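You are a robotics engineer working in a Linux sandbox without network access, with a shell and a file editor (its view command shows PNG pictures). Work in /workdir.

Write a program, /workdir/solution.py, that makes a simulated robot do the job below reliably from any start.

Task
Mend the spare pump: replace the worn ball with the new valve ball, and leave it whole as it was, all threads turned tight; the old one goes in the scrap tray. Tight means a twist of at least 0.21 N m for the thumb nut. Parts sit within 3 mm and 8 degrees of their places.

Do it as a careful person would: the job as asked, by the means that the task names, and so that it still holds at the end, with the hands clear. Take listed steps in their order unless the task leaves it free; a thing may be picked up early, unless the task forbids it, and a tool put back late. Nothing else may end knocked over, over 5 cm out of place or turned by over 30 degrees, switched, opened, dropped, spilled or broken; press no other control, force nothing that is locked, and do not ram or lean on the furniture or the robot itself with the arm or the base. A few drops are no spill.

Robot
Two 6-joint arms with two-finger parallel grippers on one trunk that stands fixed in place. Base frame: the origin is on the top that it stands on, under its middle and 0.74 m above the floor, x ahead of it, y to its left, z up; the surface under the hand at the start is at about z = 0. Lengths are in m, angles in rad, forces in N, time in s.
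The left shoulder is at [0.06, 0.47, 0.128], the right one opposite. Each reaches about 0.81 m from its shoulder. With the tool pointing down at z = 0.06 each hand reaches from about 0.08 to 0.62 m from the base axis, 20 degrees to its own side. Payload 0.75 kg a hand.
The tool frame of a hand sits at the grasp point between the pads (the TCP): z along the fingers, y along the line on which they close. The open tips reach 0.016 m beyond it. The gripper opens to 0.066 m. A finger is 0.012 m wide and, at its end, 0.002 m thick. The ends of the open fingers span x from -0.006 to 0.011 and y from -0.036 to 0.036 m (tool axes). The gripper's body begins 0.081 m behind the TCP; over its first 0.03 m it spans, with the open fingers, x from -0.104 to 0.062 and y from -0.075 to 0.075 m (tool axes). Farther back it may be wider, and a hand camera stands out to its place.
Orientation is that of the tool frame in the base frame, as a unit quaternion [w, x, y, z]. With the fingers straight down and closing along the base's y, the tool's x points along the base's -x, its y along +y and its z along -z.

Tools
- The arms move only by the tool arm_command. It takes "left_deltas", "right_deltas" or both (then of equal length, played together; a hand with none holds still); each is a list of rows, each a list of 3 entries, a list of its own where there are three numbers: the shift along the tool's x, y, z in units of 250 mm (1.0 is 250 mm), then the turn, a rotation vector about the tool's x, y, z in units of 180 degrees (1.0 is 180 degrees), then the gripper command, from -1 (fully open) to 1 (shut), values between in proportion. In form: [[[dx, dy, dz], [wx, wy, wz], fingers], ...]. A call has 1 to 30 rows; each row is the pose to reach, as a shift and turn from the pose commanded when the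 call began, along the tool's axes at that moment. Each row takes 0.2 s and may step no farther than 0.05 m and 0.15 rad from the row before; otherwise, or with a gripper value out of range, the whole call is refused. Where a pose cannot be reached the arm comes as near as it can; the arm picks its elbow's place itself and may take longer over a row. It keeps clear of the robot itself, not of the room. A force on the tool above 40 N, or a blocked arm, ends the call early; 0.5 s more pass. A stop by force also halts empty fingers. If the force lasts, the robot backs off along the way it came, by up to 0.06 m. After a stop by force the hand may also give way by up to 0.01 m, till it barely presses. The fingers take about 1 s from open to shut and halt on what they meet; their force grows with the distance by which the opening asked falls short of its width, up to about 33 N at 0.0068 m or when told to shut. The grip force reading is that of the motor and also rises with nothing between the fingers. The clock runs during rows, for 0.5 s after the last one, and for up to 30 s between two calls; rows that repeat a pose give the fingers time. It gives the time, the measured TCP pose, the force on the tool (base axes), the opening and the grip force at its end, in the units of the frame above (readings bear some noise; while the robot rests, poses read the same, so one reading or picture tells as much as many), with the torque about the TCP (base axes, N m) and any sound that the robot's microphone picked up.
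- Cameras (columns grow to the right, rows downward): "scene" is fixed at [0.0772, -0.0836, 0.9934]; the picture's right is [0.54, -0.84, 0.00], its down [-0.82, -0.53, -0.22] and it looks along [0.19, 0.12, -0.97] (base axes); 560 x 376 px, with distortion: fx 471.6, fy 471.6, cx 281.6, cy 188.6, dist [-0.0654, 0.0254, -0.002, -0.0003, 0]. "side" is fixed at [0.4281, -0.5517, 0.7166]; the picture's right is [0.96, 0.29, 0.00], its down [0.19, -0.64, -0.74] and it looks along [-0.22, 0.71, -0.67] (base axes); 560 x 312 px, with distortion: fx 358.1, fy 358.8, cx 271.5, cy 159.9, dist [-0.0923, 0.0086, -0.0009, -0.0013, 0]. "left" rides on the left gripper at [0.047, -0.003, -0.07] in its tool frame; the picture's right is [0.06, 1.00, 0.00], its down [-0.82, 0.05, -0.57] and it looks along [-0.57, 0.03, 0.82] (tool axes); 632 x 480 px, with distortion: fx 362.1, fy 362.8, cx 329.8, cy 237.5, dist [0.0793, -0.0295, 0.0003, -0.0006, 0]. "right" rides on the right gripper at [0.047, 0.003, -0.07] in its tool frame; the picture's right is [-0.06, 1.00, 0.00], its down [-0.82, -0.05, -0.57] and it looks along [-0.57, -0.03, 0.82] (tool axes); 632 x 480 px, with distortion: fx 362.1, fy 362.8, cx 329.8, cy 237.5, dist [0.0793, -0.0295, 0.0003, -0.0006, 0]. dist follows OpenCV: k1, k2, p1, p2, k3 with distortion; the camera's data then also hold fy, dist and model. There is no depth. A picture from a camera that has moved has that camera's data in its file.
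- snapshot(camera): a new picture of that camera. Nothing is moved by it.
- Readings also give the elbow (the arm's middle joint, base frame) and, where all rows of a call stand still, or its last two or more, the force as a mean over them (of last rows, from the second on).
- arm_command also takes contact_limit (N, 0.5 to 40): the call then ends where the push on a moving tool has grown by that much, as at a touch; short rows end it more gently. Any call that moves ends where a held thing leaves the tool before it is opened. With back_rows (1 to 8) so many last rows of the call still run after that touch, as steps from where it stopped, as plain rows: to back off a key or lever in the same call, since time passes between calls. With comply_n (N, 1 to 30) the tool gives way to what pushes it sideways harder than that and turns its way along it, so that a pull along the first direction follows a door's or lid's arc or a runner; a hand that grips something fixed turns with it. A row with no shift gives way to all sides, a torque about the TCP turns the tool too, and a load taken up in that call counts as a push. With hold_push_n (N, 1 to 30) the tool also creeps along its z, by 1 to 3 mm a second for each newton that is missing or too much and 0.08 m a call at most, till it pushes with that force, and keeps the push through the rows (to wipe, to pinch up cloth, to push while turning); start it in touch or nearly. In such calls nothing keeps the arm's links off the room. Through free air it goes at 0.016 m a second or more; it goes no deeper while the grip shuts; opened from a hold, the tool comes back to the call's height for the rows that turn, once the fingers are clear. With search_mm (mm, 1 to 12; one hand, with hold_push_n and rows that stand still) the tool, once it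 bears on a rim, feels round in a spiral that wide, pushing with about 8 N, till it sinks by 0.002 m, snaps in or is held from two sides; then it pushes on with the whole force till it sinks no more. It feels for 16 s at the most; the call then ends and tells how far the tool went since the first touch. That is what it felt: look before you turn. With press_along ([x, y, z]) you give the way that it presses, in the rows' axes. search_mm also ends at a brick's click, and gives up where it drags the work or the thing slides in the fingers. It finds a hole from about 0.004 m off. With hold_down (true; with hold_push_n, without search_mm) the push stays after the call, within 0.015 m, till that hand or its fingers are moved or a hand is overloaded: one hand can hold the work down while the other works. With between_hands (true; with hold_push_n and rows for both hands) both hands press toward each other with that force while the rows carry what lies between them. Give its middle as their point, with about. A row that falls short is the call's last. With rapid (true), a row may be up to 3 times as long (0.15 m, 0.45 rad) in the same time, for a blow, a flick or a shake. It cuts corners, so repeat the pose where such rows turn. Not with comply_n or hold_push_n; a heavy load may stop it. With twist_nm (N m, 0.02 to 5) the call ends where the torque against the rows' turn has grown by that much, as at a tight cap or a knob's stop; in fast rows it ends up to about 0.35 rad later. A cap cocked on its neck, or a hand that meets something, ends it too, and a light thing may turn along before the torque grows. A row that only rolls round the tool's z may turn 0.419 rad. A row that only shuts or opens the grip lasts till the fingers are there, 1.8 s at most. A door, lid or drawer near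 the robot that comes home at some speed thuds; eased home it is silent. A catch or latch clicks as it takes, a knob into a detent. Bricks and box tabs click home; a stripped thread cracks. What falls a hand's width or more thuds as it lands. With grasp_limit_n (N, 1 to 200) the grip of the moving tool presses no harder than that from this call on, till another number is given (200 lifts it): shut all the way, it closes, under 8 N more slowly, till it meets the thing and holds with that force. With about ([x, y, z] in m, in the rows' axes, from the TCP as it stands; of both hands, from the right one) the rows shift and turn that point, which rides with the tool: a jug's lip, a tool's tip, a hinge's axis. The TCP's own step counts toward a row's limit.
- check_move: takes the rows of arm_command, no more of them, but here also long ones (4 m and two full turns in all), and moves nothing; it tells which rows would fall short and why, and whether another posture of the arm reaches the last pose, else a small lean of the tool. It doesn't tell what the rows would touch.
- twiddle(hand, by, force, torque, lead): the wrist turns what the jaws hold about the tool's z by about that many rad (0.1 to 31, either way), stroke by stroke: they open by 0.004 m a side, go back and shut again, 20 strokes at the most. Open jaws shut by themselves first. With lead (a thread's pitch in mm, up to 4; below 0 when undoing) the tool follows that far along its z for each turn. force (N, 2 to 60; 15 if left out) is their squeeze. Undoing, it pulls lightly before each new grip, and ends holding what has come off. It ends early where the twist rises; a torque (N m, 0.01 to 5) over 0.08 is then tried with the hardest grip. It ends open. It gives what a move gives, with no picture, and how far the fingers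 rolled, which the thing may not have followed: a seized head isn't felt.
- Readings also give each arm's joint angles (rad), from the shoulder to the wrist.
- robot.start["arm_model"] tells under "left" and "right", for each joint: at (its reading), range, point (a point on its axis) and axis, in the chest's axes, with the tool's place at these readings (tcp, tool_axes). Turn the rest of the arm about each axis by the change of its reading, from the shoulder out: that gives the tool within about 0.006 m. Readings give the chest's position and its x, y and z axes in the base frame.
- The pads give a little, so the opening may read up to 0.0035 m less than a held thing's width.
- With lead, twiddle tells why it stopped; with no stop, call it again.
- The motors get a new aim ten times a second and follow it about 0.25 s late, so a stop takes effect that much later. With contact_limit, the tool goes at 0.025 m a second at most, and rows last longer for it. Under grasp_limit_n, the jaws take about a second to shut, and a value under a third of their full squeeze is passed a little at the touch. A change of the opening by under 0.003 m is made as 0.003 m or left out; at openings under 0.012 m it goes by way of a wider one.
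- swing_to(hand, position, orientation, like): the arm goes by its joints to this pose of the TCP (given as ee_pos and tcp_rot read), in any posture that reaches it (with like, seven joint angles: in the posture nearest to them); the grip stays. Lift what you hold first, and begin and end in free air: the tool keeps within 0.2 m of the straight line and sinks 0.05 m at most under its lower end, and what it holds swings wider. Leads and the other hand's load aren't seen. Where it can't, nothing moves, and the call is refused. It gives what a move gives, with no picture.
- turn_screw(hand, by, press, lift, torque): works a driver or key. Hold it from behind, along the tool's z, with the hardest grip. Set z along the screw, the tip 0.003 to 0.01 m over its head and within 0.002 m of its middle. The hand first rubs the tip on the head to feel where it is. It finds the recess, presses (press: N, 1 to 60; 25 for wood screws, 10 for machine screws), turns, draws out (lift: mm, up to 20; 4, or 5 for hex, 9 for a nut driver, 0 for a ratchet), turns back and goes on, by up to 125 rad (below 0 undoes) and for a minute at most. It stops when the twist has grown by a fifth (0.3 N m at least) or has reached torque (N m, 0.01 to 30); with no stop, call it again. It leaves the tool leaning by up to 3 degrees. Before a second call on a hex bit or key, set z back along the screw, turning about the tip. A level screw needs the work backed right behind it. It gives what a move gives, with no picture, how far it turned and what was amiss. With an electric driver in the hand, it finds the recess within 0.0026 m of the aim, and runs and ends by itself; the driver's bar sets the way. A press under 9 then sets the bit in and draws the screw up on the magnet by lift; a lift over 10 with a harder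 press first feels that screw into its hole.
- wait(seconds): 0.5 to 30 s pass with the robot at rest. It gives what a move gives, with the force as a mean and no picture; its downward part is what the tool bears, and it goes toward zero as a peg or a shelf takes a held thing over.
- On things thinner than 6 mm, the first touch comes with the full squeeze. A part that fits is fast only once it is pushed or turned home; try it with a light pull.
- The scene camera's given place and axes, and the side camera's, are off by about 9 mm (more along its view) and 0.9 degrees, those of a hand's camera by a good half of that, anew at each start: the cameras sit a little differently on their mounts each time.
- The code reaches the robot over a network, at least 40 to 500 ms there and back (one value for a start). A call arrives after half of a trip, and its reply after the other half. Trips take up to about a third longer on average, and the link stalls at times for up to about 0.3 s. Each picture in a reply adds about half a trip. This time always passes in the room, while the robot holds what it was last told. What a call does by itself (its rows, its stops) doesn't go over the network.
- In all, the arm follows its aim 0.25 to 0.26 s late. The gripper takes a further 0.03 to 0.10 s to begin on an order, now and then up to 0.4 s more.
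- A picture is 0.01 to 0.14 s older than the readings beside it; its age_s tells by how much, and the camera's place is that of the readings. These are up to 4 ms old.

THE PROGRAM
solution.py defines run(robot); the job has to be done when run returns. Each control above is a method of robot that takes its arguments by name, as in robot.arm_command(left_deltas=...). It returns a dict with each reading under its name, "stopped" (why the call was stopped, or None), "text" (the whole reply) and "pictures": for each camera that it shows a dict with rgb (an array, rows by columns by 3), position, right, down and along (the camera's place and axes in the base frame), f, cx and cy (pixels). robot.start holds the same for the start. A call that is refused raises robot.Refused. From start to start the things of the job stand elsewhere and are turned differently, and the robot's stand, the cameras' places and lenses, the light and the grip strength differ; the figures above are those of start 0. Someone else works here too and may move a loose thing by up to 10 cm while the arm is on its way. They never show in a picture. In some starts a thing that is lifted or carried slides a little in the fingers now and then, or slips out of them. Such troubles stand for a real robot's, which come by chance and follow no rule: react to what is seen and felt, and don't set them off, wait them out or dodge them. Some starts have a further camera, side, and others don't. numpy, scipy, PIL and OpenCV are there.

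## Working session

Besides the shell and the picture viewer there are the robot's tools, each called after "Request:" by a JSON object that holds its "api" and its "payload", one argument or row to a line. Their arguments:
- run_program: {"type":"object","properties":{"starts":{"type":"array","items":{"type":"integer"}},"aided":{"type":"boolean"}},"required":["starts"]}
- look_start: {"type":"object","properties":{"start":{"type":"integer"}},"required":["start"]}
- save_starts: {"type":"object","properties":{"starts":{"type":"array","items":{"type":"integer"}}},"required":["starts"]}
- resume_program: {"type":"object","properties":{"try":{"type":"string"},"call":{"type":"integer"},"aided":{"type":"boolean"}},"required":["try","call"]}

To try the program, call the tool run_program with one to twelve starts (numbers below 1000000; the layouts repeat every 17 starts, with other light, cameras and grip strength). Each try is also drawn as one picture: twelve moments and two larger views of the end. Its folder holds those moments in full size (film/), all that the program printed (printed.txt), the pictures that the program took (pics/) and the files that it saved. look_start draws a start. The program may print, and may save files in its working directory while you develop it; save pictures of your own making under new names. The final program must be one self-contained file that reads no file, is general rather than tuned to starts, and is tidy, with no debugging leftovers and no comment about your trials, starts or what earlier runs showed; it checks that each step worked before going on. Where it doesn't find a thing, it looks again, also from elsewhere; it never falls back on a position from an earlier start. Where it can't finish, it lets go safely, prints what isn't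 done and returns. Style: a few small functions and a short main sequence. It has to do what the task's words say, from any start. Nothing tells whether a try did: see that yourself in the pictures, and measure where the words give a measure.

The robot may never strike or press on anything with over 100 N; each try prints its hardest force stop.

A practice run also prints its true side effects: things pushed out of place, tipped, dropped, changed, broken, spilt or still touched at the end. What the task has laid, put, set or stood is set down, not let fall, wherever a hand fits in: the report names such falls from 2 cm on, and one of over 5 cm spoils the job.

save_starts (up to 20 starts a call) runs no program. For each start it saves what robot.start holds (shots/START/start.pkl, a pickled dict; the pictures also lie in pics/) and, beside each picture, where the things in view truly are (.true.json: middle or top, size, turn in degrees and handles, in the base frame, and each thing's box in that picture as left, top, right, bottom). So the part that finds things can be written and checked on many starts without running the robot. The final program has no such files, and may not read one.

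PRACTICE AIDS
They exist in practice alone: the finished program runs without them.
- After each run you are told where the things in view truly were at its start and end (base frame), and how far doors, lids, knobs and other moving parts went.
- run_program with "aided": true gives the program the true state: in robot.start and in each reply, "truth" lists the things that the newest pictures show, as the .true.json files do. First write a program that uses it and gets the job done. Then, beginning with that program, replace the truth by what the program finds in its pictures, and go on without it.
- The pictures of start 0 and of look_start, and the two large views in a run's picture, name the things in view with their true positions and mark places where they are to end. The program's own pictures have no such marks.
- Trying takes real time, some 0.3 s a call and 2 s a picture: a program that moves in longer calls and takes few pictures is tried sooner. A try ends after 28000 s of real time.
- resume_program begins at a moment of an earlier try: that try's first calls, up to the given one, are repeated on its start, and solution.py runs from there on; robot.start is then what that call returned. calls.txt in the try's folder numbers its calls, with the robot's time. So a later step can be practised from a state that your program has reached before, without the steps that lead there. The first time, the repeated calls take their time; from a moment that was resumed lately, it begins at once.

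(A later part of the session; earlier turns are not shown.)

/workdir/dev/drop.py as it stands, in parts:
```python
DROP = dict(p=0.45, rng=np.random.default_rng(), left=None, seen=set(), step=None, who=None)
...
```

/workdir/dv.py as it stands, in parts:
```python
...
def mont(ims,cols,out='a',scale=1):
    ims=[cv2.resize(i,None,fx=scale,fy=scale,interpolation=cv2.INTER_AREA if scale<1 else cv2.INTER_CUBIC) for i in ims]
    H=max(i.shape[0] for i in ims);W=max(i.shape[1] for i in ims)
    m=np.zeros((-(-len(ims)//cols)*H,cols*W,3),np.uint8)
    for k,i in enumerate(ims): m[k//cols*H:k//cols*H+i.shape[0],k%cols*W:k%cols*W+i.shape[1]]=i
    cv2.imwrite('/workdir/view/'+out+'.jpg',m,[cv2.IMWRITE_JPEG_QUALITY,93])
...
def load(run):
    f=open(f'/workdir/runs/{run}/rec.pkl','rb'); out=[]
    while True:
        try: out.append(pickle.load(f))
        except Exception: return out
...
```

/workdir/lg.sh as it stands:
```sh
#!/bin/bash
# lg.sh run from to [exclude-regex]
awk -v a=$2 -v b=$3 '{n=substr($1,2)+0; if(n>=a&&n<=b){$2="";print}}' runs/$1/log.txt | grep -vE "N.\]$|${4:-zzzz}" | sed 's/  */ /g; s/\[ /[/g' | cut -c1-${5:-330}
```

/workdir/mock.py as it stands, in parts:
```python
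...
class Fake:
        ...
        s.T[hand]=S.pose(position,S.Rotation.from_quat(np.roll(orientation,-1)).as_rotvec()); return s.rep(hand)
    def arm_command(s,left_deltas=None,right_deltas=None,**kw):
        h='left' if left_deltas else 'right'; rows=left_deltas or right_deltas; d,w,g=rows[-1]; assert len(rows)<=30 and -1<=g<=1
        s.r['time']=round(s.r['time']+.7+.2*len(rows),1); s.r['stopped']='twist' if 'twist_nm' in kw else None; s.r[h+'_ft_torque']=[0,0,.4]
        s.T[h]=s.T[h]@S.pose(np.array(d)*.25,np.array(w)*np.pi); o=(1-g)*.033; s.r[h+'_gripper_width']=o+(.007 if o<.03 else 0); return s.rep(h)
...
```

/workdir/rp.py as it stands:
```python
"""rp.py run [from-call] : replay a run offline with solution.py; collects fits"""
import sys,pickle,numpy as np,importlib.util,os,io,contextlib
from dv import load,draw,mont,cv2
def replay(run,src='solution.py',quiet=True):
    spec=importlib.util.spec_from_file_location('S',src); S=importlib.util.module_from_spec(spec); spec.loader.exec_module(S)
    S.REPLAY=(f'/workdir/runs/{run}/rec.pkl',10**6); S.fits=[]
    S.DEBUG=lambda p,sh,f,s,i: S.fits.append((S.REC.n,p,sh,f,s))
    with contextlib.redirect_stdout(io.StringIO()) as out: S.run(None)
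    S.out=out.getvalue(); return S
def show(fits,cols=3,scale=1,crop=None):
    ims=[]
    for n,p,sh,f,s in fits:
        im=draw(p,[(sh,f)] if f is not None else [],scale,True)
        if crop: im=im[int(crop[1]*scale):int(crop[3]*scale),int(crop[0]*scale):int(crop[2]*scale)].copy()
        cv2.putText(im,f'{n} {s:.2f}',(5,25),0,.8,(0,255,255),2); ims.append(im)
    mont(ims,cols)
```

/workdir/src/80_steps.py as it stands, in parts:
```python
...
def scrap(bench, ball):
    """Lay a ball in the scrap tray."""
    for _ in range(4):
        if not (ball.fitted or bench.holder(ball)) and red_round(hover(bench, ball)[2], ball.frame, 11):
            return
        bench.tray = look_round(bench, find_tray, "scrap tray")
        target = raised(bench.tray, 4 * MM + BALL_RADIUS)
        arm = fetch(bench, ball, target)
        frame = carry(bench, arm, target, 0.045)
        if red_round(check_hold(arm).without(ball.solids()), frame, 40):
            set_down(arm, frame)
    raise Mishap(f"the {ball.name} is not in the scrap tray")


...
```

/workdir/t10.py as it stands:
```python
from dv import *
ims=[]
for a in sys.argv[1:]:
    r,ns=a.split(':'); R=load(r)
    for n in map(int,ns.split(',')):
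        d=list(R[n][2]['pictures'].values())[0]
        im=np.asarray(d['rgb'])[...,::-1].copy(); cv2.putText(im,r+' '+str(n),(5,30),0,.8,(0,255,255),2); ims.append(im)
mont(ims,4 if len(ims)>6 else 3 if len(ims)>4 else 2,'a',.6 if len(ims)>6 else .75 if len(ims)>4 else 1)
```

```bash
cd /workdir && cat > t16.py <<'E'
from dv import *
import glob,re
for r in sys.argv[1:]:
    r=r.replace('runs/',''); L=open(f'runs/{r}/log.txt').read()
    if 'slipped' not in L: continue
    R=load(r); drops={int(n)+1 for n in re.findall(r'#(\d+) \S+ DROP (?!detour)',L)}
    grips=[int(n) for n in re.findall(r'#(\d+) \S+ grip',L)]
    for n,name in re.findall(r'#(\d+) \S+ MISHAP the (.*) slipped',L):
        n=int(n)
        if n in drops: continue
        g=max(k for k in grips if k<n); h='left' if 'left_deltas' in R[n][1] else 'right'
        print(r,n,name,'grip#',grips.index(g),'t',R[n][2]['time'],'dt',round(R[n][2]['time']-R[g][2]['time'],1),'moved',np.round(np.subtract(R[n][2][h+'_ee_pos'],R[g][2][h+'_ee_pos']),3),str(R[n][2]['stopped'])[:17])
E
python3 t16.py runs/01[345]*; python3 - <<'E'
from dv import *
R=load('015_start117'); last=None
for n in range(1,len(R)):
    for t in R[n][2].get('truth',[]) :
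        if t['name']=='scrap tray' and (last is None or np.linalg.norm(np.subtract(t['centre'],last))>.004): last=t['centre']; print(n,last,t['yaw'])
E
./lg.sh 015_start117 722 756 'settle|lower|lift|free|so far' 150 | head -50;  python3 t10.py 015_start117:728,733,735,753 015_start128:188,191
```

```text
013_start106 375 left nut grip# 10 t 516.3 dt 2.2 moved [ 0.    -0.     0.131] stopped in row 5 
013_start111 482 right nut grip# 11 t 670.8 dt 2.3 moved [-0.003 -0.002  0.149] stopped in row 5 
014_start117 160 manifold grip# 4 t 238.4 dt 5.4 moved [-0.     0.001  0.034] stopped in row 1 
014_start126 380 left nut grip# 10 t 463.3 dt 2.2 moved [ 0.001 -0.001  0.188] stopped in row 7 
015_start106 604 right nut grip# 16 t 886.0 dt 2.6 moved [0.003 0.01  0.182] stopped in row 6 
015_start106 622 right nut grip# 17 t 921.0 dt 5.3 moved [-0.062  0.122  0.063] stopped in row 20
015_start117 354 right nut grip# 6 t 635.0 dt 11.9 moved [-0.07  -0.026  0.038] stopped in row 6 
015_start117 428 manifold grip# 9 t 741.4 dt 4.6 moved [-0.     0.001  0.025] stopped in row 1 
015_start118 527 left nut grip# 16 t 830.3 dt 2.7 moved [-0.    -0.024  0.143] stopped in row 5 
015_start126 62 left nut grip# 1 t 99.8 dt 5.1 moved [-0.012  0.002  0.085] stopped in row 5 
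1 [0.084, 0.193, 0.015] -158.0
59 [0.072, 0.192, 0.015] -155.0
97 [0.075, 0.189, 0.015] -156.0
99 [0.079, 0.191, 0.015] -156.0
102 [0.079, 0.195, 0.015] -156.0
130 [0.083, 0.191, 0.015] -156.0
141 [0.086, 0.187, 0.015] -156.0
144 [0.079, 0.175, 0.015] -170.0
146 [0.362, 0.249, 0.195] -116.0
147 [0.381, 0.335, 0.048] -76.0
148 [0.379, 0.338, 0.043] -75.0
149 [0.378, 0.342, 0.027] -74.0
152 [0.381, 0.342, 0.024] -73.0
155 [0.383, 0.34, 0.02] -73.0
157 [0.384, 0.341, 0.016] -74.0
726 [0.27, 0.176, 0.209] -174.0
727 [0.116, 0.09, 0.153] 107.0
729 [0.314, 0.392, 0.249] -178.0
731 [0.103, 0.104, 0.152] 77.0
735 [0.101, 0.102, 0.147] 79.0
744 [0.101, 0.109, 0.141] 79.0
746 [0.11, 0.11, 0.14] 79.0
749 [0.313, 0.389, 0.265] -174.0
750 [0.311, 0.393, 0.268] -176.0
752 [0.117, 0.089, 0.171] 111.0
754 [0.315, 0.39, 0.266] -175.0
756 [0.117, 0.09, 0.173] 112.0
758 [0.315, 0.39, 0.27] -175.0
760 [0.116, 0.092, 0.174] 111.0
762 [0.315, 0.391, 0.267] -175.0
764 [0.108, 0.096, 0.171] 96.0
766 [0.313, 0.392, 0.268] -175.0
768 [0.142, 0.084, 0.173] 156.0
770 [0.314, 0.389, 0.269] -175.0
772 [0.104, 0.104, 0.172] 81.0
774 [0.272, 0.164, 0.136] 171.0
775 [0.273, 0.164, 0.067] 171.0
777 [0.273, 0.163, 0.047] 171.0
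779 [0.276, 0.162, 0.042] 170.0
781 [0.255, 0.166, 0.015] -178.0
#723 fit 3 0.66
#723 fit 3 0.66
#723 spot left nut [222.8 294.4 -0.4] tilt [0.6 0.7] yaw -74.5 true [226. 308. 16.] 69
#724 grip l z22.2 lag -3,1,-8 f 1,-0,8 tq -0.06 w 27.9
#725 fit 3 0.52
#725 fit 3 0.73
#725 hold -0.8,-2.8,0.1 0.2,3.2,-0.0 [-0.0631 -0.0042 -0.998 -0.0008 -0.0016 0.0228]
#725 plan left nut left 7.8 [-4. -1. 2.]
#728 fit 3 0.68
#728 fit 3 0.7
#728 hold 0.1,-0.1,-1.1 -0.1,-0.1,0.0 [-0.0613 -0.006 -0.9981 -0.0008 -0.0016 0.0217]
#728 fit 20 0.51
#728 fit 20 0.51
#728 MISHAP the left hand's camera does not make out the pump
#730 fit 3 0.69
#730 fit 3 0.69
#730 fit 3 0.69
#730 fit 3 0.69
#730 fit 3 0.69
#730 fit 3 0.69
#730 hold -0.7,0.1,-0.2 -0.4,-0.9,0.0 [-0.046 -0.0127 -0.9989 -0.0014 -0.0015 0.0214]
#730 plan left nut left 8.9 [-2. 1. -28.]
#732 fit 3 0.71
#732 hold 0.2,-0.4,-0.4 1.0,0.2,-0.0 [-0.0495 0.0047 -0.9988 -0.0013 -0.002 0.021 ]
#732 fit 20 0.37
#732 fit 20 0.58
#732 err left -4.1,1.4,-0.5 -0.2,-1.2,-2.0
#734 fit 3 0.73
#734 hold 1.4,-0.4,-0.4 0.9,2.5,-0.0 [-0.0931 0.0208 -0.9954 0.0002 -0.0024 0.0206]
#734 fit 20 0.56
#734 fit 20 0.58
#734 err left -2.8,1.1,-0.6 -0.2,-1.3,-2.2
#734 held left nut [0.6 110.9 126.8] tilt [0.7 -3.1] yaw 74.7 true [-2. 101. 147.] 72
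#739 fit 3 0.67
#739 fit 3 0.67
#739 fit 3 0.67
#739 fit 3 0.67
#739 fit 3 0.67
#739 fit 3 0.67
#739 hold 1.2,-0.4,0.9 1.1,4.2,-0.0 [-0.1661 0.0407 -0.9853 0.0014 -0.0028 0.0215]
#739 fit 20 0.6
#739 fit 20 0.6
#739 err left -3.0,1.2,-0.5 -0.3,-1.2,-2.4
#739 held left nut [-0.7 111.6 118.2] tilt [0. -3.9] yaw 74.7 true [-3. 102. 141.] 81
#743 fit 3 0.67
#743 fit 3 0.67
#743 fit 3 0.67
#743 fit 3 0.67
#743 fit 3 0.67
#743 fit 3 0.68Traceback (most recent call last):
  File "/workdir/t10.py", line 6, in <module>
    d=list(R[n][2]['pictures'].values())[0]
      ~~~~~~~~~~~~~~~~~~~~~~~~~~~~~~~~~~^^^
IndexError: list index out of range
```

```bash
cd /workdir && python3 t10.py 015_start129:357,363,398,432,464,478 015_start130:240,493,710 015_start127:287,493,511
```

```text
(no output)
```

View /workdir/view/a.jpg

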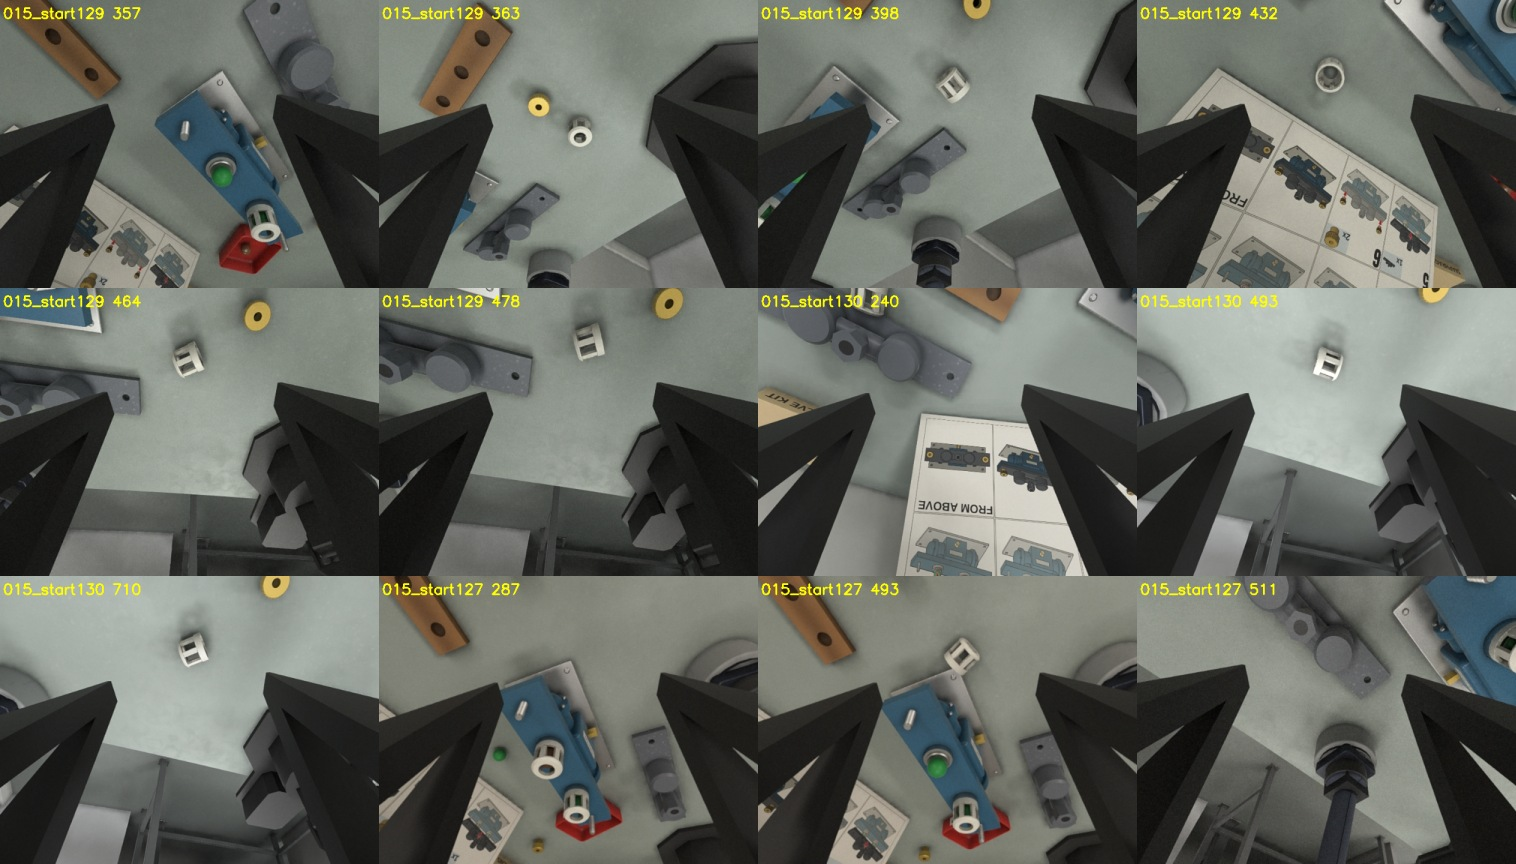

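```bash
cd /workdir && cat > t17.py <<'E'
from rp import *
# collect (picture, fitted pose, truth tilt) for cage fits
out=[]
for run in ('015_start129','015_start130','015_start127','015_start118'):
    R=load(run); import re
    L=open(f'runs/{run}/log.txt').read()
    print(run,[(int(n),int(t)) for n,t in re.findall(r'#(\d+) \S+ spot cage .*true.*\] (\d+)',L)])
E
python3 t17.py
```

```text
015_start129 [(201, 0), (203, 0), (205, 0), (230, 0), (342, 0), (344, 0), (349, 0), (366, 0), (368, 0), (376, 0), (401, 90), (403, 90), (410, 90), (434, 180), (436, 180), (442, 180), (468, 90), (470, 90)]
015_start130 [(207, 0), (209, 0), (211, 0), (242, 90), (244, 90), (250, 90), (272, 90), (274, 90), (284, 90), (301, 0), (421, 0), (423, 0), (428, 0), (438, 180), (440, 180), (453, 180), (457, 180), (459, 180), (471, 180), (496, 90), (498, 90), (505, 90), (528, 90), (530, 90), (535, 90), (538, 90), (540, 90), (546, 90), (561, 180), (566, 180), (568, 180), (583, 180), (585, 180), (591, 180), (616, 90), (618, 90), (625, 90), (642, 180), (646, 180), (648, 180), (653, 180), (681, 180), (683, 180), (688, 180), (717, 90), (719, 90), (725, 90), (741, 0), (745, 0), (747, 0), (752, 0), (784, 0)]
015_start127 [(265, 0), (267, 0), (269, 0), (289, 0), (291, 0), (297, 0), (321, 90), (323, 90), (328, 90), (351, 180), (353, 180), (359, 180), (383, 90), (385, 90), (392, 90), (409, 0), (472, 0), (474, 0), (483, 0), (495, 0), (544, 90), (546, 90), (555, 90), (571, 0), (576, 0), (578, 0), (583, 0), (612, 0)]
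015_start118 [(184, 0), (186, 0), (188, 0), (214, 0), (328, 0), (330, 0), (334, 0), (345, 180), (347, 180), (354, 180), (376, 90), (378, 90), (384, 90), (399, 0), (405, 0), (407, 0), (412, 0), (442, 0)]
```

```bash
cd /workdir && cat > t18.py <<'E'
from dv import *
ims=[]
for a in sys.argv[1:]:
    r,ns=a.split(':'); R=load(r)
    for n in map(int,ns.split(',')):
        d=list(R[n][2]['pictures'].values())[0]
        im=np.asarray(d['rgb'])[:280,170:490,::-1].copy(); cv2.putText(im,r[-3:]+' '+str(n),(5,270),0,.6,(0,255,255),1); ims.append(im)
mont(ims,4,'a',1.15)
E
python3 t18.py 015_start129:366,376,401,410,434,442,468,470 015_start130:242,250,496,505
```

```text
(no output)
```

View /workdir/view/a.jpg

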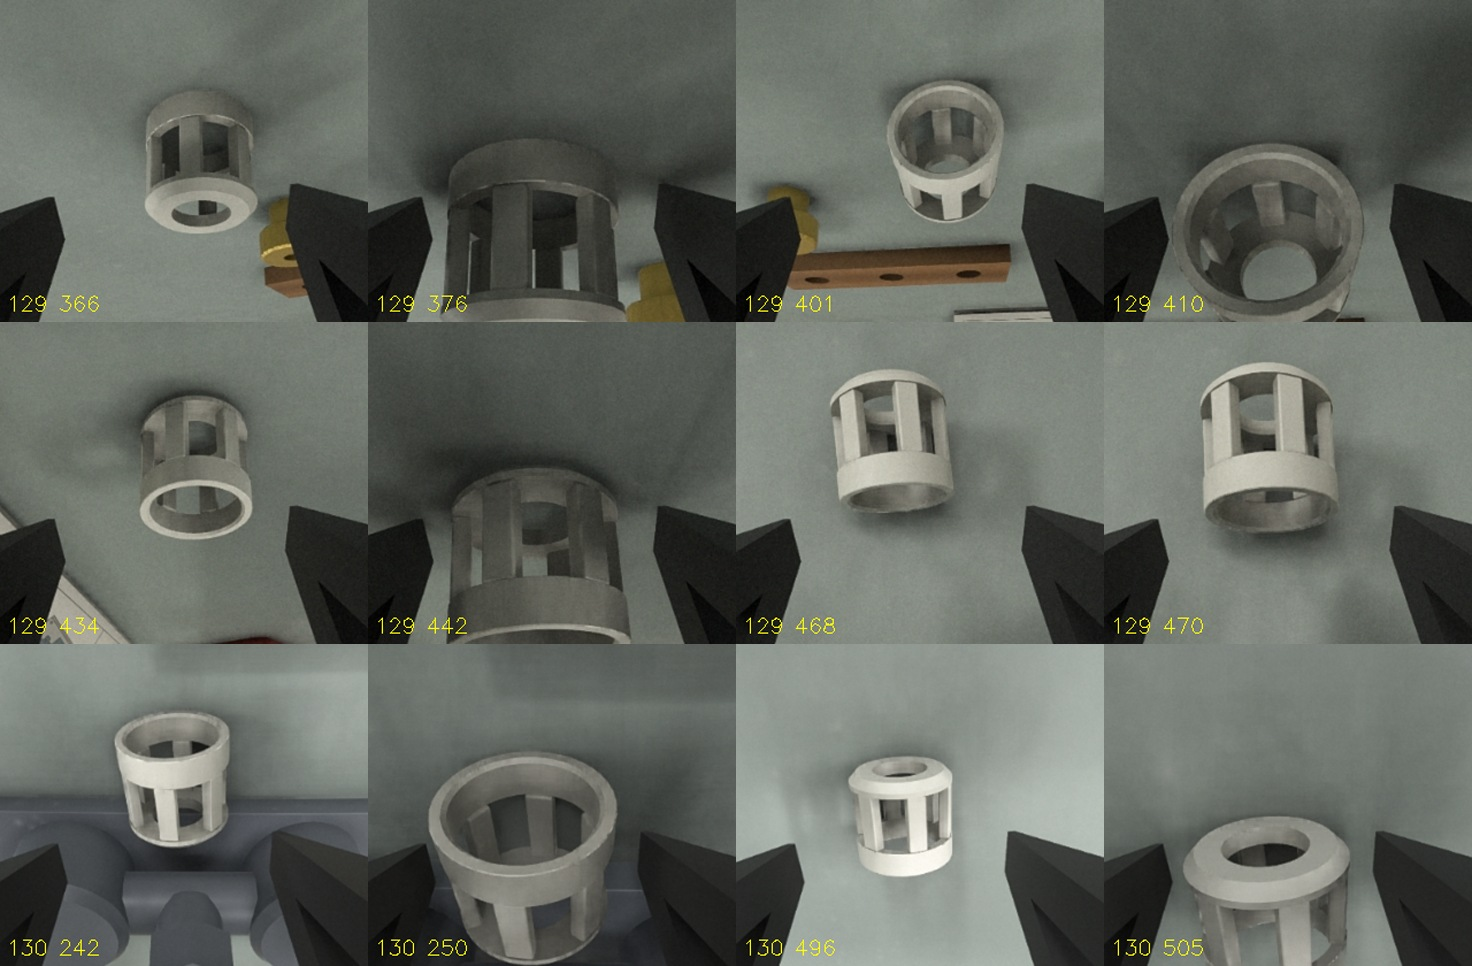

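```bash
cd /workdir && wc -l src/*.py dev/*.py && cat src/10_geom.py src/20_shape.py src/25_parts.py
```

```text
   77 src/10_geom.py
   72 src/20_shape.py
   27 src/25_parts.py
  262 src/30_vision.py
  255 src/40_arm.py
   66 src/50_scene.py
  167 src/60_bench.py
  214 src/70_find.py
  248 src/80_steps.py
   22 dev/drop.py
   23 dev/e1.py
   25 dev/e2.py
   24 dev/e3.py
   16 dev/e4.py
   41 dev/e5.py
   22 dev/e6.py
   57 dev/lib0.py
   52 dev/m1.py
   74 dev/m2.py
   56 dev/rec.py
 1800 total
import contextlib
import copy
import itertools

import cv2
import numpy as np
from scipy.spatial.transform import Rotation

MM = 0.001
UP = np.array([0.0, 0.0, 1.0])


class Trouble(Exception):
    """The job cannot go on."""


class Mishap(Trouble):
    """A step did not work out and may be tried again."""


# ---------------------------------------------------------------- poses

def pose(place=(0, 0, 0), turn=(0, 0, 0)):
    """A 4 x 4 pose from a place and a rotation vector."""
    frame = np.eye(4)
    frame[:3, :3] = cv2.Rodrigues(np.array(turn, float))[0]
    frame[:3, 3] = place
    return frame


def inv(frame):
    return np.linalg.inv(frame)


def apply(frame, points):
    return np.asarray(points) @ frame[:3, :3].T + frame[:3, 3]


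def nudged(frame, change):
    """The frame shifted by change[:3] and turned about its origin by change[3:], in its parent's axes."""
    result = pose(frame[:3, 3] + change[:3], change[3:] if len(change) > 3 else (0, 0, 0))
    result[:3, :3] = result[:3, :3] @ frame[:3, :3]
    return result


def raised(frame, height):
    return nudged(frame, UP * height)


def backed(tool, distance):
    return tool @ pose(-UP * distance)


def gap(start, end):
    """The change with which nudged takes start to end."""
    return np.r_[end[:3, 3] - start[:3, 3], Rotation.from_matrix(end[:3, :3] @ start[:3, :3].T).as_rotvec()]


def size(vector):
    return np.linalg.norm(vector, axis=-1)


def unit(vector):
    return vector / np.maximum(size(vector), 1e-12)[..., None]


def heading(frame):
    return np.arctan2(-frame[0, 1], frame[1, 1])


def angle(one, other):
    return np.arctan2(size(np.cross(one, other)), np.dot(one, other))


def downward(place, yaw=0.0):
    """The tool pose with the fingers straight down; at yaw 0 they close along y."""
    return pose(place, (0, 0, yaw)) @ pose(turn=(0, np.pi, 0))


# ---------------------------------------------------------------- shapes

class Solid:
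    """A convex body through stacked rings of corners: its faces, and points along its edges."""

    def __init__(self, rings, drawn=True):
        rings = np.array(rings) * MM
        ahead = np.roll(rings, -1, 1)
        walls = unit(np.cross(ahead[:-1] - rings[:-1], rings[1:] - rings[:-1]))
        lid = np.broadcast_to(unit(rings[-1].mean(0) - rings[0].mean(0)), rings[:1].shape)
        faces = np.concatenate([-lid, walls, lid])
        self.corners = rings.reshape(-1, 3)
        self.normals = np.vstack([-lid[0, 0], *walls, lid[0, 0]])
        self.offsets = np.sum(self.normals * np.vstack([rings[0, 0], *rings[:-1], rings[-1, 0]]), 1)
        edges = np.concatenate([np.stack([rings, ahead, faces[:-1], faces[1:]], 2),
                                np.stack([rings[:-1], rings[1:], np.roll(walls, 1, 1), walls], 2)])
        start, end, one, other = edges.reshape(-1, 4, 3).transpose(1, 0, 2)
        counts = np.maximum(1, np.round(size(end - start) / (2 * MM))).astype(int) * drawn
        index = np.repeat(np.arange(len(counts)), counts)
        share = (np.cumsum(counts)[index] - np.arange(len(index)) - 0.5) / counts[index]
        run = (end - start)[index]
        self.edges = np.stack([start[index] + share[:, None] * run, unit(run), one[index], other[index]], 1)

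    def at(self, frame):
        """A copy of the body at another pose."""
        other = copy.copy(self)
        other.corners = apply(frame, self.corners)
        other.normals = self.normals @ frame[:3, :3].T
        other.offsets = self.offsets + other.normals @ frame[:3, 3]
        other.edges = self.edges @ frame[:3, :3].T
        other.edges[:, 0] += frame[:3, 3]
        return other

    def distances(self, points):
        return (points @ self.normals.T - self.offsets).max(-1)

    def hides(self, points, eye):
        """Which points lie behind or in the body, as seen from the eye."""
        out = points @ self.normals.T - self.offsets + 0.05 * MM
        rate = (eye - points) @ self.normals.T + 1e-12
        share = -out / rate
        return np.where(rate < 0, share, 0).max(1).clip(0) < np.where(rate > 0, share, 1).min(1)


def turned(profile, y=0.0, sides=40, x=0.0, drawn=True):
    """An upright body of revolution, or a prism, from (radius, height) pairs in mm."""
    angles = np.arange(sides) * 2 * np.pi / sides
    return Solid([[(x + r * np.cos(a), y + r * np.sin(a), z) for a in angles] for r, z in profile], drawn)


def block(half_x, half_y, low, high, drawn=True):
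    """An upright box, in mm."""
    corners = ((1, 1), (-1, 1), (-1, -1), (1, -1))
    return Solid([[(a * half_x, b * half_y, z) for a, b in corners] for z in (low, high)], drawn)


def placed(shape, frame):
    return [solid.at(frame) for solid in shape]


def outline(shape, eye):
    """Points on the outlines and creases of a list of solids that the eye sees, and their directions."""
    points, along, one, other = np.concatenate([solid.edges for solid in shape]).transpose(1, 0, 2)
    view = unit(eye - points)
    first, second = np.sum(one * view, 1), np.sum(other * view, 1)
    crease = (np.sum(one * other, 1) < 0.85) & (np.minimum(first, second) > 0.15)
    index = np.flatnonzero(((first > 0) != (second > 0)) | crease)
    for solid in shape:
        index = index[~solid.hides(points[index], eye)]
    return points[index], along[index]


# ---------------------------------------------------------------- the parts, each upright on its own origin

DECK, PLATE, COLLAR, STUD_Y, SEAT_Y = np.array([88, 10, 8, 110, 45]) * MM
THREAD, PITCH, BALL_RADIUS = np.array([8, 1.25, 11]) * MM
TIGHT = 0.21

BODY = [block(27, 128, 72, 88), block(51.2, 110, 0, 4), block(37, 36, 8, 66, False), block(30, 88, 8, 68, False)]
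BODY += [turned([(4, 88), (4, 113)], y, sides=16) for y in (110, -110)]
BODY += [turned([(17.5, 88), (17.5, 96)], y) for y in (45, -45)]
MANIFOLD = [block(27, 128, 0, 10), turned([(15, 50), (15, 68)], sides=6), turned([(6.8, 68), (6.8, 68.06)]),
            block(12, 25, 18, 42, False), block(9, 9, 40, 50, False)]
MANIFOLD += [turned([(23.6, 10), (23.6, 43.3), (20, 47.3)], y) for y in (45, -45)]
NUT = [turned([(8.5, 0), (8.5, 13)]), turned([(13.85, 13), (13.85, 22.4), (13.15, 24)], sides=72),
       turned([(4.3, -0.06), (4.3, 24.06)], sides=30)]
CAGE = [turned([(17, 0.1), (17, 27.7), (14.4, 30.2)]), turned([(8.85, 30.2), (8.85, 30.26)], sides=24)]
BALL = [turned([(11 * np.sin(a), -11 * np.cos(a)) for a in np.linspace(0.1, np.pi - 0.1, 16)], sides=30)]
TRAY = [block(45, 60, 0, 4)]
TRAY += [block(2, 60, 0, 30).at(pose((x, 0, 0))) for x in (-0.043, 0.043)]
TRAY += [block(45, 2, 0, 30).at(pose((0, y, 0))) for y in (-0.058, 0.058)]
REST = [block(20, 75, 0, 12)]
LEAFLET = [Solid([[(96, 210, 0), (-96, 210, 0), (-96, -210, 0), (96, -210, 0)],
                  [(46, 210, 265), (42, 210, 265), (42, -210, 265), (46, -210, 265)]], False)]
WALLS = [block(600, 50, 0, 600, False).at(pose((0, 0.63, 0))), block(50, 900, 0, 600, False).at(pose((0.49, 0, 0)))]
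ROBOT = [turned([(55, 0), (55, 12), (40, 45)], sides=12), turned([(26, 0), (26, 800)], sides=12)]
ROBOT += [turned([(105, 0), (105, 30), (70, 180)], y, 12, 60) for y in (470, -470)]
```

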